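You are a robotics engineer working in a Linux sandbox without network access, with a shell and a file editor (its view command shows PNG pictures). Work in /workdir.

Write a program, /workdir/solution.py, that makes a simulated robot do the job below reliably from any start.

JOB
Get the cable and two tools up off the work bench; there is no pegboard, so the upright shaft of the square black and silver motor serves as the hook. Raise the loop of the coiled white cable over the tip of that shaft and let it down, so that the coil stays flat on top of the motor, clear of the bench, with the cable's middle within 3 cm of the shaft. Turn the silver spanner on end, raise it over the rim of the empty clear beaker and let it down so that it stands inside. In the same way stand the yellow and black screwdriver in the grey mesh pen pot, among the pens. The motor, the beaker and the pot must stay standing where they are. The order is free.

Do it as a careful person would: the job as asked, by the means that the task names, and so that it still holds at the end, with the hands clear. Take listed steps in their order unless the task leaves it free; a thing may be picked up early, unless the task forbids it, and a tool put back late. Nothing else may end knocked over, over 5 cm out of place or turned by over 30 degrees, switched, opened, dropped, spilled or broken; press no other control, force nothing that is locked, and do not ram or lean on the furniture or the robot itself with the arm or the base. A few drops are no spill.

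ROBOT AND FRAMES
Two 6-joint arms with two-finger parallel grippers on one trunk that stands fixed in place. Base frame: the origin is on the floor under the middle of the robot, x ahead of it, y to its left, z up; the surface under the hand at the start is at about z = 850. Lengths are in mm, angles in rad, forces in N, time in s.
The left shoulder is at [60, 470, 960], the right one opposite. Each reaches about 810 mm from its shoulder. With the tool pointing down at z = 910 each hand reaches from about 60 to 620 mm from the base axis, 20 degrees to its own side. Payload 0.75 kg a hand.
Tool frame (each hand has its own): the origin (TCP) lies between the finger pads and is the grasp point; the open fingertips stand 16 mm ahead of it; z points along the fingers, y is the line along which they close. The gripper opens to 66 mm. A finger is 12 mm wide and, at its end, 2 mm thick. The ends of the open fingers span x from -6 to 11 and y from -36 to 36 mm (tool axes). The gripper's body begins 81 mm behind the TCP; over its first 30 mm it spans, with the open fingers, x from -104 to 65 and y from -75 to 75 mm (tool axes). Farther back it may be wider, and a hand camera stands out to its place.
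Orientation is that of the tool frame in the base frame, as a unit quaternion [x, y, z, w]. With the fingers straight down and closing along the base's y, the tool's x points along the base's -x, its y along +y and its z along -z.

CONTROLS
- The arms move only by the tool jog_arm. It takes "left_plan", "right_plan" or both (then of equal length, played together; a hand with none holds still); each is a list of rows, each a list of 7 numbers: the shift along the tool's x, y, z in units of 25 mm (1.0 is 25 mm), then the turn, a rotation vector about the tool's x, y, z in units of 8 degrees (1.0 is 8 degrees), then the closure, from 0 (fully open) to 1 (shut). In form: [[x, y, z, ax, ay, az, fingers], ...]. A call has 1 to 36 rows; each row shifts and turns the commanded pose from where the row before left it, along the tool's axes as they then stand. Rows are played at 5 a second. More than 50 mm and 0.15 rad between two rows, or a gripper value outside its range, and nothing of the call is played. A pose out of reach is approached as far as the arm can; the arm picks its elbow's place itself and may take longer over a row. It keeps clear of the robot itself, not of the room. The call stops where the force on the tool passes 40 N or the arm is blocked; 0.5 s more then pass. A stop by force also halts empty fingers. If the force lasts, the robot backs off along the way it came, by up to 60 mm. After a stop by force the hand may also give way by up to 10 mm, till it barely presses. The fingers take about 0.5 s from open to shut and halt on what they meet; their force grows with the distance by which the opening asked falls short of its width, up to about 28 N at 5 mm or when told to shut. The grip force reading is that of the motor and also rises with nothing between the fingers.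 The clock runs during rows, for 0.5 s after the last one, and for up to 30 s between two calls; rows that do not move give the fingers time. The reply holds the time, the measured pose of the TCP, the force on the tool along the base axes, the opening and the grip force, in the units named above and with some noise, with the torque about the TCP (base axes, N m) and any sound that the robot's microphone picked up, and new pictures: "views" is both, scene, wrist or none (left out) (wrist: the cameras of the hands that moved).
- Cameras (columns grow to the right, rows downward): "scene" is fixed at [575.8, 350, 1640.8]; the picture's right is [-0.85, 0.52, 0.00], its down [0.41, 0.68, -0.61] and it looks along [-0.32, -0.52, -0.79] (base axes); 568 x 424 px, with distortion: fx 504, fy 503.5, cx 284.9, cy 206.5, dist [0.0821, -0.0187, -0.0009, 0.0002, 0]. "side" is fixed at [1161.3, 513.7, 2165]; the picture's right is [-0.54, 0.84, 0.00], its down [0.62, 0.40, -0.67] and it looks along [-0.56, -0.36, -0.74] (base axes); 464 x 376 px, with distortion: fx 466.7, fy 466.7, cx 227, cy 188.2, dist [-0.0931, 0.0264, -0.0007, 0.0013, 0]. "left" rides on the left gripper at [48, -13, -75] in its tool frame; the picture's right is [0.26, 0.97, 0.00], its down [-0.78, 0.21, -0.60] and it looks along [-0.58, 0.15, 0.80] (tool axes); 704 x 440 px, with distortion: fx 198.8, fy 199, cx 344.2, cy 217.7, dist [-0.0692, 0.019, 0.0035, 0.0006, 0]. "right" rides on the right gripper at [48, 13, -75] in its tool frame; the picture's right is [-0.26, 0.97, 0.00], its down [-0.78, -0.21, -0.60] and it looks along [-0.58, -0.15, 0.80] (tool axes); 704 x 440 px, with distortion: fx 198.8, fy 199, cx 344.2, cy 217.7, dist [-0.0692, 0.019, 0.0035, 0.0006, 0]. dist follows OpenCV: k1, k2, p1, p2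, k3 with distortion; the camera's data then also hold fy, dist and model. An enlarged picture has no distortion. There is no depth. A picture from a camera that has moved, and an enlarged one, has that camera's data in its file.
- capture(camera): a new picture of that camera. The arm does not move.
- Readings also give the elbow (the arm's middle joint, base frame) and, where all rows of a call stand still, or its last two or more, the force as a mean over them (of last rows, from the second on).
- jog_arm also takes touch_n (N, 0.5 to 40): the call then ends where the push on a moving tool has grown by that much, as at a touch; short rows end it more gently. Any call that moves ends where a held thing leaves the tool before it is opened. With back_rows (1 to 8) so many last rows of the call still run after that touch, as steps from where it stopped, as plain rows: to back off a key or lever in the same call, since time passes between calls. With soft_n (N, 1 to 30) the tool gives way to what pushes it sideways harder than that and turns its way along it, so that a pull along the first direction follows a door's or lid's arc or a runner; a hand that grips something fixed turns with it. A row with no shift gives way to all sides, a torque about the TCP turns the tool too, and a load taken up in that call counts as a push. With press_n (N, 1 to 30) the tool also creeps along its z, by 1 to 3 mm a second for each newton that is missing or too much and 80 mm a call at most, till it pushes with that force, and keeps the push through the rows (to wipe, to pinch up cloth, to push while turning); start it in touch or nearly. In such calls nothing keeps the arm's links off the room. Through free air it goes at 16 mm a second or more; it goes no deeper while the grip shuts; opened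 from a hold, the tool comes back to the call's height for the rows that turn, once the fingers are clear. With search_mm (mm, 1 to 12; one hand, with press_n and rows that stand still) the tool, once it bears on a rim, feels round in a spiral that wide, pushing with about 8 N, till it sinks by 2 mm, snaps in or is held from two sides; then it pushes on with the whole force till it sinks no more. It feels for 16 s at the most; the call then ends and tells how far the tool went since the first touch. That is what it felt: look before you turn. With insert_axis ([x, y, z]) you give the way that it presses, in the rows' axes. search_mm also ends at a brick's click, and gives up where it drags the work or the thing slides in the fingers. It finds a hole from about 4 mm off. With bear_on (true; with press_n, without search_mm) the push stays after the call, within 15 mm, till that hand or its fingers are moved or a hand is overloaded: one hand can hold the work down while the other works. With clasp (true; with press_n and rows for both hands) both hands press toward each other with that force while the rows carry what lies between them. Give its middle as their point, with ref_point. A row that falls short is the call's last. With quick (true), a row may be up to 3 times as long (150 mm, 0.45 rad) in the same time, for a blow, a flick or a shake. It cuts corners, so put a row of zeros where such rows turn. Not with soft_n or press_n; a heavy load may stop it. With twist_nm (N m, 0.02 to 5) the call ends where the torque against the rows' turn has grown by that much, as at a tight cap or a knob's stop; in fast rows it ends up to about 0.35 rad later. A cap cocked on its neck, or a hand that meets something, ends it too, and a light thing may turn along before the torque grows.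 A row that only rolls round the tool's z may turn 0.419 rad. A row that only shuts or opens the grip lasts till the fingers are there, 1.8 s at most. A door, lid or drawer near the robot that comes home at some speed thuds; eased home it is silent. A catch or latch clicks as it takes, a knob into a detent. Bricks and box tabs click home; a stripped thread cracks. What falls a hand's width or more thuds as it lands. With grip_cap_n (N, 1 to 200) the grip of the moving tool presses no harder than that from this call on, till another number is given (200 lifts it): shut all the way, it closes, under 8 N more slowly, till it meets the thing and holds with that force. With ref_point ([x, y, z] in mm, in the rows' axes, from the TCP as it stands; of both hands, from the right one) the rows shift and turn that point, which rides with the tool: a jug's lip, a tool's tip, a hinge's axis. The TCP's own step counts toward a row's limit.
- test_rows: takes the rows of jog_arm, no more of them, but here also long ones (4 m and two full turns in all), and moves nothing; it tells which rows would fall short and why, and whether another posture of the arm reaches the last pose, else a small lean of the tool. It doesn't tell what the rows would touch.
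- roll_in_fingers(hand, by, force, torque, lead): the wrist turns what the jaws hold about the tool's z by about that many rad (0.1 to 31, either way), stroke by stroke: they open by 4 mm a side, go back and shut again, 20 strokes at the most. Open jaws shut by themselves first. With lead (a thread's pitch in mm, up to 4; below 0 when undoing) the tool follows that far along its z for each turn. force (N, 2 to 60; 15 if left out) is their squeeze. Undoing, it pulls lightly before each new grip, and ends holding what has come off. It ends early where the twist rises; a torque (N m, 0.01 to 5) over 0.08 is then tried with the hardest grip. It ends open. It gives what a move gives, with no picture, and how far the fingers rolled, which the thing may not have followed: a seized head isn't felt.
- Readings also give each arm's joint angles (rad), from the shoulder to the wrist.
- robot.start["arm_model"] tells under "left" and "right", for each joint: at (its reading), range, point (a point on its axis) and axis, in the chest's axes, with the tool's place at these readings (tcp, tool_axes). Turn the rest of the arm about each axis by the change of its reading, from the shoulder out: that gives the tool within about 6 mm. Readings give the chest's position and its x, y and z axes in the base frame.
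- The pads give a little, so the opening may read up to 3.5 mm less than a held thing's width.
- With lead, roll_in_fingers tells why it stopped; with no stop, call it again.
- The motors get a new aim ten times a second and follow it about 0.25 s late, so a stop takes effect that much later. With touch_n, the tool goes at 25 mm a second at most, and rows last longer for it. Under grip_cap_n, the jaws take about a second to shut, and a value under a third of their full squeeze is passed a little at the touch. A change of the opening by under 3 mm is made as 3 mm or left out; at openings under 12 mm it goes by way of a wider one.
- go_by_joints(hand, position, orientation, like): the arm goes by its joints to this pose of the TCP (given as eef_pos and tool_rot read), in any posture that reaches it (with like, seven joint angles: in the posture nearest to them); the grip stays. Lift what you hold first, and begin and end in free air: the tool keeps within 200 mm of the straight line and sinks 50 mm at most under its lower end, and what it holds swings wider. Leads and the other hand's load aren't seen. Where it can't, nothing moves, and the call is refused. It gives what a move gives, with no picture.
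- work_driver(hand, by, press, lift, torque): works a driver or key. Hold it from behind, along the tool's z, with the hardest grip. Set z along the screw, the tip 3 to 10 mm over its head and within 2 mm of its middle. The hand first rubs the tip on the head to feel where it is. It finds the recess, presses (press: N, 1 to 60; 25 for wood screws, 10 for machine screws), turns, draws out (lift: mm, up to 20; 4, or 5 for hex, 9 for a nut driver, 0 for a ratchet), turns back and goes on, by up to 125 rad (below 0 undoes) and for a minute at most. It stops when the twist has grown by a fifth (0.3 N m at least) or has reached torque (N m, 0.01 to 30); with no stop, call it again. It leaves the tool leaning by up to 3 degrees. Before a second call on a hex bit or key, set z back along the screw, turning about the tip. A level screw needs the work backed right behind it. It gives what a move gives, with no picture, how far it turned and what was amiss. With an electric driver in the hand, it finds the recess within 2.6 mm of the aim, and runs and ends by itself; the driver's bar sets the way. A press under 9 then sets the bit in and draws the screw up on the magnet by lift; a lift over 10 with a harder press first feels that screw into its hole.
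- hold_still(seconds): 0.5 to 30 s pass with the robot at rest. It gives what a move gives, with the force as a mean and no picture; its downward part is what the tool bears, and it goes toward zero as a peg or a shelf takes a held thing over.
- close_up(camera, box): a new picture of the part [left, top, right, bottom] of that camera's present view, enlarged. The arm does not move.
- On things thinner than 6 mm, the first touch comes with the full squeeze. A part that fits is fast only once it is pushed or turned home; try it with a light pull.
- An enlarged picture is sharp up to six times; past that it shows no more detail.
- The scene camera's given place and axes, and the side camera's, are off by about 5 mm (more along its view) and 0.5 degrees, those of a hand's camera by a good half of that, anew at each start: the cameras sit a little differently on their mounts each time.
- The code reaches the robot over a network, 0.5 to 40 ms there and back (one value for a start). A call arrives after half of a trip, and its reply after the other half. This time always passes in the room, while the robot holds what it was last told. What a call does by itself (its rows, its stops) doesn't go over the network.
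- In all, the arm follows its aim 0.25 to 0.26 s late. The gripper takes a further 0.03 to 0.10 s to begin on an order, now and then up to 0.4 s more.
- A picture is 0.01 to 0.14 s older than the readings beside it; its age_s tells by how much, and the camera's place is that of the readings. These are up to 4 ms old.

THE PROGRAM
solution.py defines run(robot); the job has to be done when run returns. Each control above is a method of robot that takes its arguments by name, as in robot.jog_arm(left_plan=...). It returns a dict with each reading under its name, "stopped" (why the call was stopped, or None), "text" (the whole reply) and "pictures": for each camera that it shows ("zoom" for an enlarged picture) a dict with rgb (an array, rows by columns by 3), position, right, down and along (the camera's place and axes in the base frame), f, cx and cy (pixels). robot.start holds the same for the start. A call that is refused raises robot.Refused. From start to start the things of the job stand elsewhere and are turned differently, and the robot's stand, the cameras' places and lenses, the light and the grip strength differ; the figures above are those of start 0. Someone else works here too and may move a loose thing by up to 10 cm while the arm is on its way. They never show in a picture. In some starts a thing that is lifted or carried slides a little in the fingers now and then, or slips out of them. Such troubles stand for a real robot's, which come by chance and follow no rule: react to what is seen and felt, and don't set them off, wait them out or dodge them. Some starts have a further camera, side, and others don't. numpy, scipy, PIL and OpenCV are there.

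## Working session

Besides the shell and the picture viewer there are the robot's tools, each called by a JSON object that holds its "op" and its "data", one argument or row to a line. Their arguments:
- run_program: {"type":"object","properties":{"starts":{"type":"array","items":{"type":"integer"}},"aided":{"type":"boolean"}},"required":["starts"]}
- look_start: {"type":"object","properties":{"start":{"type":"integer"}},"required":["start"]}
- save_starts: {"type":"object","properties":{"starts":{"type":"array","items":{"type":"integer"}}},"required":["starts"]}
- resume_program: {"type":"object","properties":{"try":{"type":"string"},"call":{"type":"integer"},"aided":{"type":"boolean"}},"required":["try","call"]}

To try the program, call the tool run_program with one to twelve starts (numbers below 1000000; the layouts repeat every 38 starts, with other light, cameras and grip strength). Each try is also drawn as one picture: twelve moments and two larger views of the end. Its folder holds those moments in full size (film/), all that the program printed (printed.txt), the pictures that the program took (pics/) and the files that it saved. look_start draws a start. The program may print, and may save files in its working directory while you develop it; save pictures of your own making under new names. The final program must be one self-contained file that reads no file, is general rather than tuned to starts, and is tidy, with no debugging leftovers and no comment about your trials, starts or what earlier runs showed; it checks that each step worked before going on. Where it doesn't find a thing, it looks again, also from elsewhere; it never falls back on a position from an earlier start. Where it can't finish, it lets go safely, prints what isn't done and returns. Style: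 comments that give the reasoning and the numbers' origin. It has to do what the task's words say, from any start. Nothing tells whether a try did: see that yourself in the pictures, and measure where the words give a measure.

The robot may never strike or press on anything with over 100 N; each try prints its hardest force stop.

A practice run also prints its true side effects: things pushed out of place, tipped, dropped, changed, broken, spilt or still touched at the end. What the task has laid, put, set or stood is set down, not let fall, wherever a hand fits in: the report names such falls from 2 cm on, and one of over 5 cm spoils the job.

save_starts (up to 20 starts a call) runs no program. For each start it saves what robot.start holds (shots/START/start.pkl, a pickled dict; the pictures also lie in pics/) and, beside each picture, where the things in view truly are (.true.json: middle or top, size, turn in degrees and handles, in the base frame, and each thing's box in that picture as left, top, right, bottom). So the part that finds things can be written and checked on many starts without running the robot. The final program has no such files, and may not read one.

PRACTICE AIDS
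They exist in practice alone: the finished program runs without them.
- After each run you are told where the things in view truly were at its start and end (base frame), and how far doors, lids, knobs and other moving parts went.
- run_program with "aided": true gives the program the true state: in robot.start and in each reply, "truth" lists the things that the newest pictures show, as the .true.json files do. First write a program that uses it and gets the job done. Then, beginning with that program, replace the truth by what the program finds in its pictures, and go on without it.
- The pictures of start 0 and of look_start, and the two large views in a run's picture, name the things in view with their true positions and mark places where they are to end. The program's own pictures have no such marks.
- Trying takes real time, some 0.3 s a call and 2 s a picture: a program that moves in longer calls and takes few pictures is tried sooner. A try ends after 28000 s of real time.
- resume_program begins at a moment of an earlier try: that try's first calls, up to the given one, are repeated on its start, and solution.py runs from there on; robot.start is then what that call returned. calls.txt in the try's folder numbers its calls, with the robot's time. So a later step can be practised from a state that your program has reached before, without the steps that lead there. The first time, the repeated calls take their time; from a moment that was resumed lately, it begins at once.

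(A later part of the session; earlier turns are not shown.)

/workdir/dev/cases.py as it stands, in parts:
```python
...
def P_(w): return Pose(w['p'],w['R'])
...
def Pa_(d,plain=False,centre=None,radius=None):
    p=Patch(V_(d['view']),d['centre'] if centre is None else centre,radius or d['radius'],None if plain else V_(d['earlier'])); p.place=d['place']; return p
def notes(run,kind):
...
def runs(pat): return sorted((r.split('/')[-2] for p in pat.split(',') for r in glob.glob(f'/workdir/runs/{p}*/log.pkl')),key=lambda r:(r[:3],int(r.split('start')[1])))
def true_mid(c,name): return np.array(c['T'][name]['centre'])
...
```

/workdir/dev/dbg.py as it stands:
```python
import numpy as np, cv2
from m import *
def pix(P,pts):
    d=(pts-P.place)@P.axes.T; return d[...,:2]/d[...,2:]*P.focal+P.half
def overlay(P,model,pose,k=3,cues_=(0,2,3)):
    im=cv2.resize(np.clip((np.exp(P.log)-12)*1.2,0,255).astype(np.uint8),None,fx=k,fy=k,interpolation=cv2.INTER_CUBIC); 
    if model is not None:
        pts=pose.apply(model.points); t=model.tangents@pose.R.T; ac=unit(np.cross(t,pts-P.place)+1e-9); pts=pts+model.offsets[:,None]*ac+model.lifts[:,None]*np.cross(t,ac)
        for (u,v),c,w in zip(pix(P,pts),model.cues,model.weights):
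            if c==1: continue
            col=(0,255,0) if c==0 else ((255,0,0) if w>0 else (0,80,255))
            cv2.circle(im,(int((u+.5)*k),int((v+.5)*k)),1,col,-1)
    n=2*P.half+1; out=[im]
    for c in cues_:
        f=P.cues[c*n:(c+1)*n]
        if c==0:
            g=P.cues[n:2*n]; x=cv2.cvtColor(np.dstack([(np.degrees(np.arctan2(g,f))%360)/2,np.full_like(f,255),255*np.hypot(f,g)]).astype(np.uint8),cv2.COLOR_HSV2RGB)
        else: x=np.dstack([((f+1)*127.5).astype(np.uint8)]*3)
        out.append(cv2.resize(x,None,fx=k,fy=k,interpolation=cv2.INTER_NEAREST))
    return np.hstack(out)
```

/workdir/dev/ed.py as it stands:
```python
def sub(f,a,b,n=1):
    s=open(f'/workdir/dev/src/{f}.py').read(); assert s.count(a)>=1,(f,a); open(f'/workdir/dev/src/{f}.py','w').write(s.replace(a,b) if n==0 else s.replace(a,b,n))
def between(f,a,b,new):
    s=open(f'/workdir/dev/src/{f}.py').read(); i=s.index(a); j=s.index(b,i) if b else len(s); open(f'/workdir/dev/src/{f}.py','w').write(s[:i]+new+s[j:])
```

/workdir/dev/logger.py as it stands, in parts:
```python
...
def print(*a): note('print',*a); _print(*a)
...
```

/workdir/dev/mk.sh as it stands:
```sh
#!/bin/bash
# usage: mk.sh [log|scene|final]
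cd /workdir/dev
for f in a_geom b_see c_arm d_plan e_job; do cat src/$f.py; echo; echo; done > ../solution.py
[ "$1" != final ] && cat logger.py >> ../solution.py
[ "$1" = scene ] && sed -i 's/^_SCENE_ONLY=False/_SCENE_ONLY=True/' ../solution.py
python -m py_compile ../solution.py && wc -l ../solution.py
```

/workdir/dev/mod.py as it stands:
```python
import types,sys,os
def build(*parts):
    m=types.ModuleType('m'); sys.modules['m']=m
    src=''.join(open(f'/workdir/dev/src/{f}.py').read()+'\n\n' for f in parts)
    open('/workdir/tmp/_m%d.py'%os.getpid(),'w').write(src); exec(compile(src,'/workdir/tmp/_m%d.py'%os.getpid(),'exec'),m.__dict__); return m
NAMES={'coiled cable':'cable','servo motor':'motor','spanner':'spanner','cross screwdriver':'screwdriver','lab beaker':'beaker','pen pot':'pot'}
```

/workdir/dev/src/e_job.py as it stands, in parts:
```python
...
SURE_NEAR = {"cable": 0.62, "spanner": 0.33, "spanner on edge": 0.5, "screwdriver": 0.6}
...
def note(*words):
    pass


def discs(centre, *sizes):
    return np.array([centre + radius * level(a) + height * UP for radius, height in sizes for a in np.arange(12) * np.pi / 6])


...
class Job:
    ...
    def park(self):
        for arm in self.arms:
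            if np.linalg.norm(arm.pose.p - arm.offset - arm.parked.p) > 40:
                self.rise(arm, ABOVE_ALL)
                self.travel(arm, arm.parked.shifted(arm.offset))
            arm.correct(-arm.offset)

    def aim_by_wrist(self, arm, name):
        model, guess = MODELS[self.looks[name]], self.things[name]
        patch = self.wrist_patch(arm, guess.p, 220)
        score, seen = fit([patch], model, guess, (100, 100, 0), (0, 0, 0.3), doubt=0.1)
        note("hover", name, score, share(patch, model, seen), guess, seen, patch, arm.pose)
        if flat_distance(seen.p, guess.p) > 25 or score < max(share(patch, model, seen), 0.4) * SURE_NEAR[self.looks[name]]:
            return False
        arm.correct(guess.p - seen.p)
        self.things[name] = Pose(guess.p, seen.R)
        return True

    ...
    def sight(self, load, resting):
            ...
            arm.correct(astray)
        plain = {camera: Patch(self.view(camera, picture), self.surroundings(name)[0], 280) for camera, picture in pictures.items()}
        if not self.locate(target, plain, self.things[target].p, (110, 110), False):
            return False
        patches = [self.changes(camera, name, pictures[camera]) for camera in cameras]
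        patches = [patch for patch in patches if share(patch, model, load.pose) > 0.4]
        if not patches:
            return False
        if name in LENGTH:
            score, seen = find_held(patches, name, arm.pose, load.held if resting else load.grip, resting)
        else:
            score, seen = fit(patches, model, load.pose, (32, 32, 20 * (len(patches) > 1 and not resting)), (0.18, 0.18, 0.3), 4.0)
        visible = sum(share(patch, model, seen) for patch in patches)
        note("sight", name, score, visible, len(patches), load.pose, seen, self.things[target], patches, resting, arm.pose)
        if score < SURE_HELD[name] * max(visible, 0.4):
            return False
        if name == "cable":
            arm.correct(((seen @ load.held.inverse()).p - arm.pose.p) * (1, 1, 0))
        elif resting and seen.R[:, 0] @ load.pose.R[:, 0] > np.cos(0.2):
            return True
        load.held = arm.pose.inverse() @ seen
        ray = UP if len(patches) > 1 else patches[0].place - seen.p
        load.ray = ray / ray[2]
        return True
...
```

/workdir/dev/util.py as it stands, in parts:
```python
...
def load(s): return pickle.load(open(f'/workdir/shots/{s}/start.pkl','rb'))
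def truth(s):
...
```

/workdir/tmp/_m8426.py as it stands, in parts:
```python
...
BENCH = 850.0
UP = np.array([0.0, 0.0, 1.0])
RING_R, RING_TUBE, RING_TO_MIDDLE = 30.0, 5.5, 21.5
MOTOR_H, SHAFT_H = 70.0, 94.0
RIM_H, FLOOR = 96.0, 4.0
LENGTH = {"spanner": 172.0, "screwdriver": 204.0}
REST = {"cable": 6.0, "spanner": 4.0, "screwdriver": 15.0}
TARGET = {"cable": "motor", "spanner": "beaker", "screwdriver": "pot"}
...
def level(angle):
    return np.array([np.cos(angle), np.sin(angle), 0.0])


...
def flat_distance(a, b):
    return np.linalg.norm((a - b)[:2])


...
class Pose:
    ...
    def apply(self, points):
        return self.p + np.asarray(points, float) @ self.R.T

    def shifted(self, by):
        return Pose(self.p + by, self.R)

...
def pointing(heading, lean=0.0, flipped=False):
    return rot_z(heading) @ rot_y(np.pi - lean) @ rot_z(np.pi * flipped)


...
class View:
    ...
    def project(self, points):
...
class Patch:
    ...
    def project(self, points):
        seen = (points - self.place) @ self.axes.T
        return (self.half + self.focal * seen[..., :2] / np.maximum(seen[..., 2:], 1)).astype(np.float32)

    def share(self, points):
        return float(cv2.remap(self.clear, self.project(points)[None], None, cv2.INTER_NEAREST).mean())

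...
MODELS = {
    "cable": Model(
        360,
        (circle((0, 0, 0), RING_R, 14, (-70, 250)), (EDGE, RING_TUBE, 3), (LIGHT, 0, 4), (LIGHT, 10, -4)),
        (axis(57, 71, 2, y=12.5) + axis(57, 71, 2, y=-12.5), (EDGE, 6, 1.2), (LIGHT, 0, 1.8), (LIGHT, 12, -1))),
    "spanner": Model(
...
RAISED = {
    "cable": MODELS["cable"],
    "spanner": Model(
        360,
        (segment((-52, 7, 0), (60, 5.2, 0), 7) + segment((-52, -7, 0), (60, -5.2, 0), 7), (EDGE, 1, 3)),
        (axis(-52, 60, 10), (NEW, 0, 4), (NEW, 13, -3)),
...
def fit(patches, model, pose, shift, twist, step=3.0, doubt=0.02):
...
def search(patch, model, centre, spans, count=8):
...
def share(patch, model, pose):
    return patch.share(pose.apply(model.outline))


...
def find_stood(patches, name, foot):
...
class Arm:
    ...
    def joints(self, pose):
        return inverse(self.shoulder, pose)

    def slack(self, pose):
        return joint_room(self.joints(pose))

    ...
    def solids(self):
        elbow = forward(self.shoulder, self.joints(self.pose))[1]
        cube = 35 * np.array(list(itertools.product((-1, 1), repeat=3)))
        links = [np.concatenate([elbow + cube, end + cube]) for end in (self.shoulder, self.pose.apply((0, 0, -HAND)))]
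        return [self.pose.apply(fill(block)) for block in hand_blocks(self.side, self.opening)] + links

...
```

View /workdir/tmp/a.png

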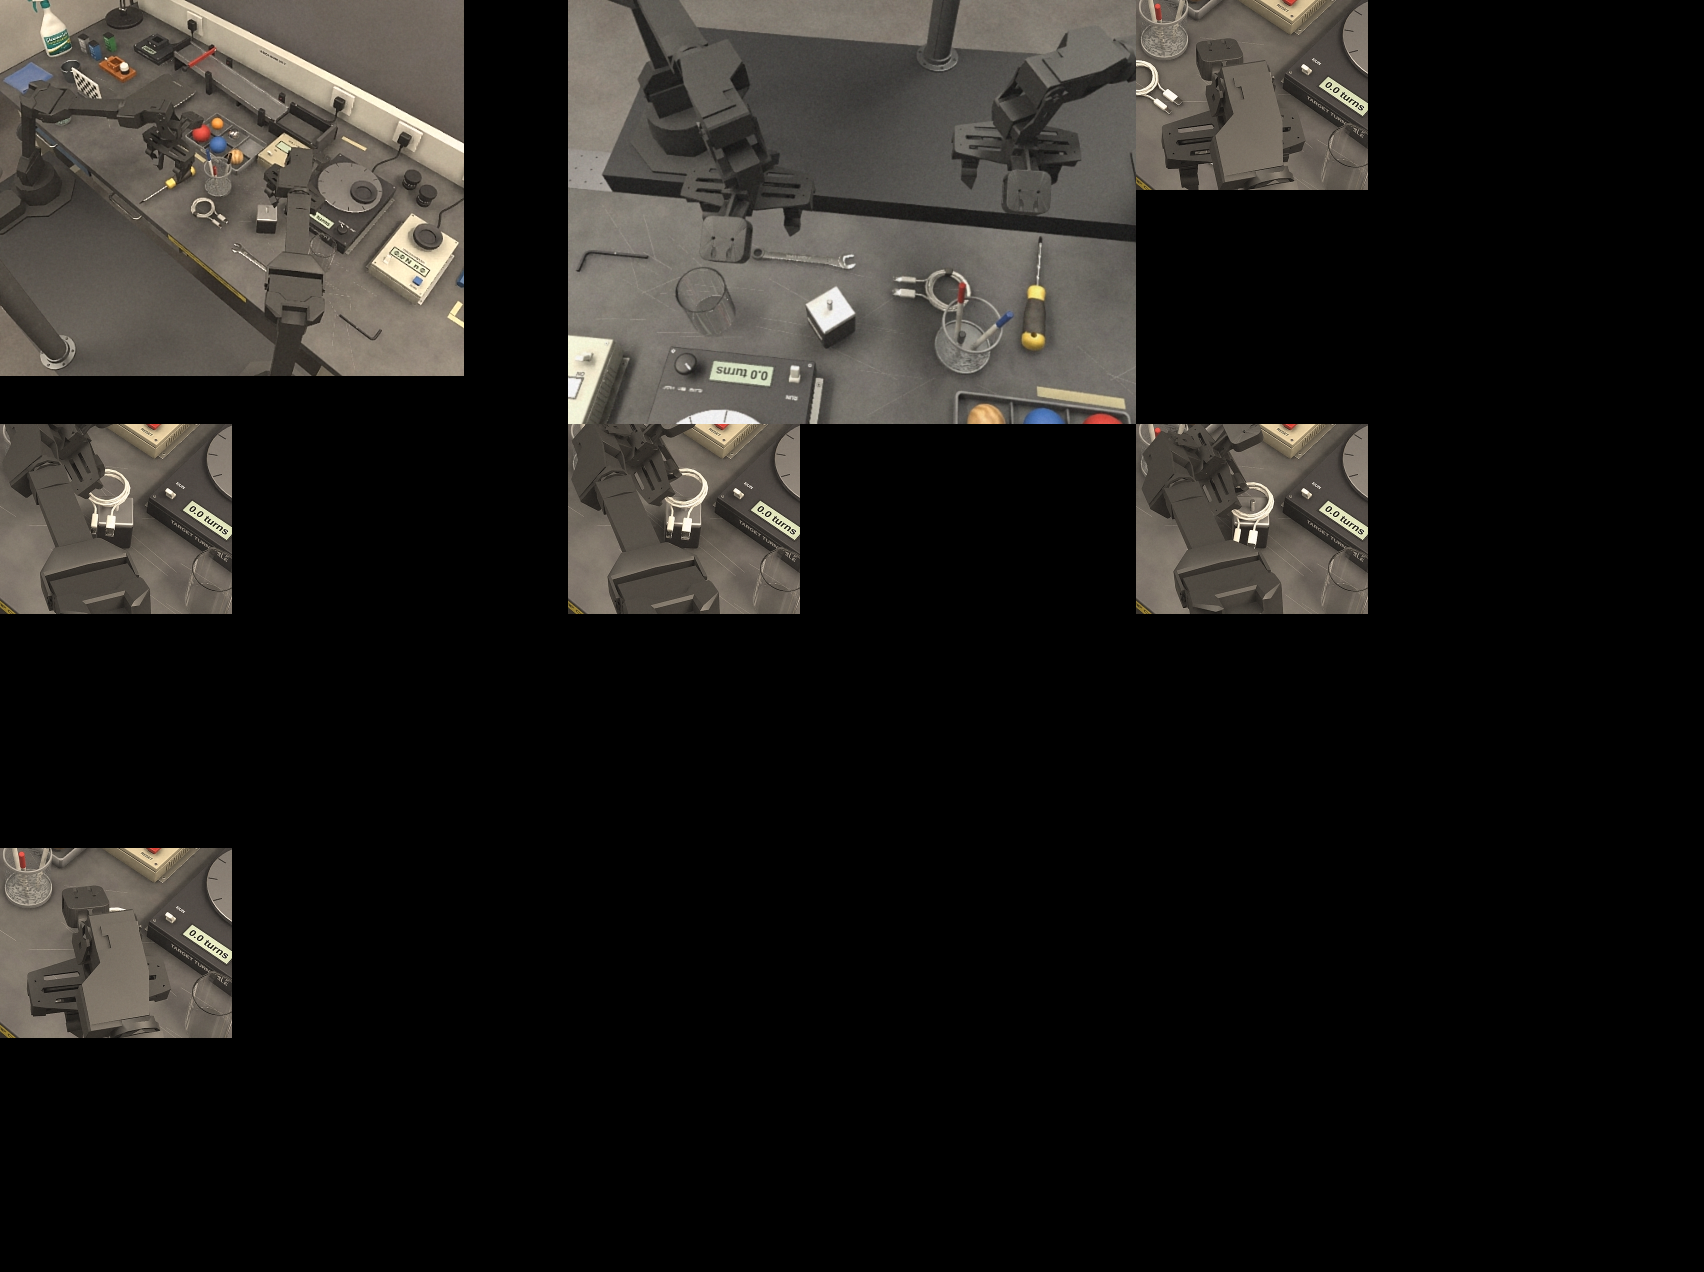

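```bash
cd /workdir/dev; cat > park.py <<'E'
from cases import *
from util import load,truth
import types
starts=sorted(int(x) for x in os.listdir('/workdir/shots'))
TN={'cable':'coiled cable','motor':'servo motor','spanner':'spanner','beaker':'lab beaker','screwdriver':'cross screwdriver','pot':'pen pot'}
D={s:(load(s),truth(s)) for s in starts}
def ev(park,verbose=False):
    out={'scene':[],'side':[]}
    for s,(S,T) in D.items():
        arms=[Arm(types.SimpleNamespace(start=S),k) for k in('left','right')]
        for a in arms:
            sg=1 if a.side=='left' else -1; a.pose=park(sg); assert a.slack(a.pose)>.1,a.joints(a.pose)
        for cam in out:
            V=View(S['pictures'][cam],[x for a in arms for x in a.solids()])
            for n,k in TN.items():
                if k not in T: continue
                c=np.array(T[k]['centre'],float); c[2]=BENCH
                pts=discs(c,(35,0),(35,90),(45,180),(20,240)) if n in('beaker','pot') else discs(c,(35,0),(35,70),(35,120)) if n=='motor' else discs(c,(30,0),(70,0))
                px=V.project(pts).astype(np.float32); sh=float(cv2.remap(V.clear,px[None],None,cv2.INTER_NEAREST,borderValue=1).mean())
                out[cam].append((round(sh,2),s,n))
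    for cam,v in out.items():
        print(cam,'<.9:',sum(x[0]<.9 for x in v),'<.6:',sum(x[0]<.6 for x in v),'of',len(v),sorted(v)[:8] if verbose else '',end=' | ')
    print()
if __name__=='__main__':
    for cam in('scene','side'):
        P=np.array([S['pictures'][cam]['position'] for S,T in D.values()]); print(cam,P.min(0),P.max(0)); print(sorted(map(tuple,(P/10).round().astype(int).tolist())))
    ev(lambda sg:Pose(np.array([190.,300*sg,BENCH+280]),pointing(-.9*sg)),True)
E
python park.py
```

```text
scene [ 483.  -800.  1427.6] [1128.5  699.7 2240.2]
[(48, 50, 163), (54, -53, 157), (58, 35, 164), (61, -41, 163), (66, 50, 149), (69, -36, 167), (69, 45, 146), (69, 46, 156), (70, -60, 161), (70, 21, 164), (70, 24, 171), (70, 32, 164), (71, -28, 166), (71, 24, 173), (72, -23, 167), (72, 70, 188), (73, 5, 172), (75, 30, 156), (76, -7, 170), (76, 38, 162), (77, 23, 166), (77, 38, 155), (79, -24, 158), (80, -37, 167), (80, 34, 153), (81, -8, 182), (81, 46, 159), (82, -40, 154), (82, -34, 154), (82, 3, 162), (86, 32, 164), (86, 69, 193), (89, 14, 149), (91, -32, 160), (91, 36, 155), (92, -80, 224), (92, 37, 143), (93, -29, 201), (93, -17, 156), (94, 6, 160), (95, 33, 155), (95, 35, 197), (96, -42, 186), (97, 45, 146), (100, 21, 201), (103, -47, 190), (106, -16, 180), (106, 44, 171), (106, 61, 168), (113, -41, 180)]
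side [ -439.3 -1200.7  1436. ] [1458.1  989.7 2165.2]
[(-44, -75, 175), (-29, -46, 153), (-24, -47, 146), (-21, -58, 198), (-17, -37, 170), (-16, -38, 164), (11, 57, 179), (17, -112, 159), (21, -75, 150), (29, 67, 155), (57, 46, 166), (58, -51, 175), (58, 99, 168), (61, 66, 158), (62, -55, 164), (62, -54, 156), (63, -48, 163), (64, -63, 156), (66, -38, 168), (69, -67, 144), (69, -54, 149), (69, 69, 180), (70, 45, 158), (71, -76, 185), (71, -44, 166), (72, -34, 164), (72, 38, 167), (72, 82, 175), (75, -47, 162), (77, -45, 154), (78, 44, 195), (79, 44, 163), (80, 31, 160), (81, 66, 174), (82, 9, 166), (85, -35, 157), (86, 17, 167), (87, -120, 206), (89, -45, 188), (89, -43, 199), (89, 10, 163), (90, -63, 182), (96, -39, 157), (96, 98, 204), (101, 16, 195), (104, -35, 190), (108, -31, 187), (116, 51, 216), (124, 63, 217), (146, 27, 201)]
scene <.9: 0 <.6: 0 of 298 [(1.0, 0, 'beaker'), (1.0, 0, 'cable'), (1.0, 0, 'motor'), (1.0, 0, 'pot'), (1.0, 0, 'screwdriver'), (1.0, 0, 'spanner'), (1.0, 1, 'beaker'), (1.0, 1, 'cable')] | side <.9: 15 <.6: 12 of 298 [(0.0, 12, 'beaker'), (0.0, 18, 'motor'), (0.0, 6005, 'screwdriver'), (0.08, 18, 'spanner'), (0.12, 23, 'beaker'), (0.12, 32, 'beaker'), (0.47, 33, 'motor'), (0.52, 33, 'beaker')] | 
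```

```bash
cd /workdir/dev; cat > hov3.py <<'E'
from cases import *
import multiprocessing as mp
def one(a):
    r,i=a; c=notes(r,'hover')[i]; w=c['w']; P=Pa_(w[6]); g=P_(w[4]); m=MODELS[w[1]]
    s,f=fit([P],m,g,(18,18,0),(0,0,.15),doubt=0.1); v=max(share(P,m,f),.4)
    neg=[]
    for d in((0,45),(0,-45),(50,0),(-50,0)):
        gg=g.shifted(g.R@(*d,0)); s2,f2=fit([P],m,gg,(18,18,0),(0,0,.15),doubt=0.1); neg.append(s2/max(share(P,m,f2),.4))
    return w[1],round(s/v,2),r,c['n'],round(float(np.linalg.norm(f.p-g.p))),round(float(np.linalg.norm(f.p-w[5]['p']))),round(max(neg[:2]),2),round(max(neg[2:]),2)
jobs=[]
for r in runs('013,014,015,016,017,019'):
    if r=='017_start19': continue
    D={c['n'] for c in notes(r,'down')}
    jobs+=[(r,i) for i,c in enumerate(notes(r,'hover')) if c['n']-1 in D]
with mp.Pool(2) as p: R=p.map(one,jobs)
for n in TARGET:
    X=sorted(x for x in R if x[0]==n); print(n,len(X),[x[1:6] for x in X[:5]]); print('  moved',sorted(x[4] for x in X)[-8:],'differs',[x[1:6] for x in X if x[5]>3])
    print('  neg side',sorted(x[6] for x in X)[-8:],'along',sorted(x[7] for x in X)[-8:])
E
python hov3.py
```

```text
cable 38 [(0.16, '014_start11', 21, 5, 54), (0.21, '014_start37', 20, 6, 73), (0.24, '015_start16', 18, 4, 51), (0.7, '014_start0', 21, 3, 2), (0.71, '015_start29', 22, 3, 0)]
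  moved [5, 5, 6, 6, 6, 7, 7, 10] differs [(0.16, '014_start11', 21, 5, 54), (0.21, '014_start37', 20, 6, 73), (0.24, '015_start16', 18, 4, 51), (0.81, '019_start27', 21, 3, 5)]
  neg side [0.42, 0.43, 0.43, 0.44, 0.45, 0.55, 0.6, 0.66] along [0.47, 0.47, 0.48, 0.48, 0.51, 0.59, 0.79, 0.97]
spanner 34 [(0.4, '019_start2', 61, 6, 68), (0.45, '015_start17', 56, 3, 0), (0.45, '015_start20', 57, 4, 1), (0.45, '019_start27', 64, 2, 6), (0.46, '014_start6', 77, 2, 0)]
  moved [4, 4, 4, 5, 5, 6, 7, 7] differs [(0.4, '019_start2', 61, 6, 68), (0.45, '019_start27', 64, 2, 6), (0.53, '019_start3', 72, 1, 7), (0.56, '019_start3', 66, 7, 6)]
  neg side [0.12, 0.13, 0.15, 0.16, 0.18, 0.22, 0.24, 0.24] along [0.5, 0.51, 0.51, 0.53, 0.54, 0.57, 0.57, 0.67]
screwdriver 68 [(0.52, '019_start9', 102, 7, 8), (0.6, '019_start1', 130, 5, 0), (0.66, '019_start1', 102, 5, 0), (0.68, '014_start6', 143, 1, 0), (0.69, '013_start6', 21, 1, 1)]
  moved [8, 8, 8, 9, 11, 11, 11, 11] differs [(0.52, '019_start9', 102, 7, 8), (0.78, '013_start11', 20, 4, 4), (0.95, '015_start19', 93, 3, 4), (1.03, '016_start35', 31, 8, 4), (1.05, '016_start30', 18, 3, 5)]
  neg side [0.51, 0.52, 0.52, 0.52, 0.52, 0.53, 0.53, 0.63] along [0.51, 0.51, 0.52, 0.52, 0.52, 0.53, 0.55, 0.56]
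```

```bash
cd /workdir/dev; cat > hov4.py <<'E'
from cases import *
import multiprocessing as mp
def dec(P,m,g):
    s,f=fit([P],m,g,(24,24,0),(0,0,.3)); v=max(share(P,m,f),.4); e,_=fit([P],m,g,(100,100,0),(0,0,.3),4.0)
    return round(s/v,2),round(e-s,2),f
def one(a):
    r,i=a; c=notes(r,'hover')[i]; w=c['w']; P=Pa_(w[6]); g=P_(w[4]); m=MODELS[w[1]]
    lk=[x for x in notes(r,'lookout') if x['n']<c['n']][-1]
    mv=np.linalg.norm(true_mid(c,w[1])-true_mid(lk,w[1]))
    s,e,f=dec(P,m,g); rng=np.random.default_rng(i+c['n']); neg=[]
    for k in range(2):
        neg.append(dec(P,m,g.shifted(rng.uniform(40,100)*level(rng.uniform(0,7))))[:2])
    return w[1],s,e,r,c['n'],round(mv),neg
jobs=[(r,i) for r in runs('014,015,017,019') if r!='017_start19' for i,c in enumerate(notes(r,'hover'))]
with mp.Pool(2) as p: R=p.map(one,jobs)
for n in TARGET:
    X=[x for x in R if x[0]==n and x[5]<20]; print(n,len(X),'low',sorted(x[1:5] for x in X)[:4],'else',sorted((x[2],x[3],x[4]) for x in X)[-4:])
    print('  moved',[x[1:6] for x in R if x[0]==n and x[5]>=20])
    N=[q for x in X for q in x[6]]; print('  neg passing',len(N),[q for q in N if q[1]<.1 and q[0]>.75*SURE_NEAR[n]])
E
time python hov4.py
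```

```text
cable 66 low [(0.61, 0.0, '014_start0', 21), (0.71, -0.0, '015_start29', 22), (0.72, -0.0, '014_start31', 37), (0.73, -0.0, '015_start33', 24)] else [(-0.0, '019_start8', 41), (0.0, '019_start9', 18), (-0.0, '019_start9', 23), (0.01, '015_start20', 25)]
  moved [(0.89, 0.01, '014_start11', 16, 50), (0.18, 0.27, '014_start11', 21, 78), (0.22, 0.78, '014_start31', 17, 49), (1.02, -0.0, '014_start37', 16, 27), (0.34, 0.27, '014_start37', 20, 82), (0.46, 0.34, '015_start16', 18, 56), (0.34, 0.43, '015_start23', 13, 50), (0.17, 0.12, '019_start8', 20, 77), (0.29, 0.31, '019_start21', 16, 52)]
  neg passing 132 [(0.88, 0.05), (0.96, -0.0), (0.76, 0.0), (0.95, 0.01)]
spanner 67 low [(0.41, 0.05, '019_start2', 61), (0.45, -0.0, '015_start17', 56), (0.45, 0.0, '015_start20', 57), (0.45, 0.0, '019_start27', 64)] else [(0.01, '019_start2', 107), (0.01, '019_start3', 61), (0.04, '014_start6', 77), (0.05, '019_start2', 61)]
  moved [(0.36, 0.43, '014_start6', 55, 54), (0.15, 0.24, '014_start7', 51, 87)]
  neg passing 134 [(0.71, 0.07), (0.31, 0.03), (0.34, 0.08), (0.27, 0.08), (0.66, 0.01), (0.59, -0.0), (0.7, -0.0), (0.31, -0.01), (0.33, 0.07)]
screwdriver 85 low [(0.5, 0.0, '019_start9', 102), (0.6, 0.01, '019_start1', 130), (0.66, -0.0, '019_start1', 102), (0.68, -0.0, '014_start6', 143)] else [(-0.0, '019_start9', 123), (-0.0, '019_start9', 128), (0.01, '017_start30', 36), (0.01, '019_start1', 130)]
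  moved [(0.41, 0.48, '017_start30', 16, 57)]
  neg passing 170 [(0.62, 0.07), (1.18, 0.03), (0.67, 0.06), (0.53, 0.09)]
real	0m21.398s
user	0m38.339s
sys	0m2.705s
```

```bash
cd /workdir/dev; cat > /tmp/p1.py <<'E'
import sys; sys.path.insert(0,'/workdir/dev')
from ed import *
sub('e_job','''        score, seen = fit([patch], model, guess, (100, 100, 0), (0, 0, 0.3), doubt=0.1)
        note("hover", name, score, share(patch, model, seen), guess, seen, patch, arm.pose)
        if flat_distance(seen.p, guess.p) > 25 or score < max(share(patch, model, seen), 0.4) * SURE_NEAR[self.looks[name]]:
            return False
''','''        score, seen = fit([patch], model, guess, (24, 24, 0), (0, 0, 0.3))
        elsewhere, _ = fit([patch], model, guess, (100, 100, 0), (0, 0, 0.3), 4.0)
        note("hover", name, score, share(patch, model, seen), guess, seen, patch, arm.pose, elsewhere)
        if elsewhere > score + 0.08 or score < 0.75 * SURE_NEAR[self.looks[name]] * max(share(patch, model, seen), 0.4):
            return False
''')
sub('e_job','''        if name in LENGTH:
            score, pose = find_stood([patch], name, foot + FLOOR * UP)
        else:
            score, pose = search(patch, RAISED[name], foot + (MOTOR_H + REST[name]) * UP, (24, 24))[0]
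            score *= flat_distance(pose.apply((RING_TO_MIDDLE, 0, 0)), foot) < 30
        note("in place", name, camera.name, score, True, pose, foot, patch)
        return score
''','''        if name in LENGTH:
            score, pose = find_stood([patch], name, foot + FLOOR * UP)
            note("in place", name, camera.name, score, True, pose, foot, patch)
            return score
        found = search(patch, RAISED[name], foot + (MOTOR_H + REST[name]) * UP, (24, 24))[:1]
        note("in place", name, camera.name, *(found or [(0, None)])[0], foot, patch)
        return sum(score for score, pose in found if flat_distance(pose.apply((RING_TO_MIDDLE, 0, 0)), foot) < 30)
''')
E
python /tmp/p1.py; ./mk.sh scene
```

```text
1349 ../solution.py
```

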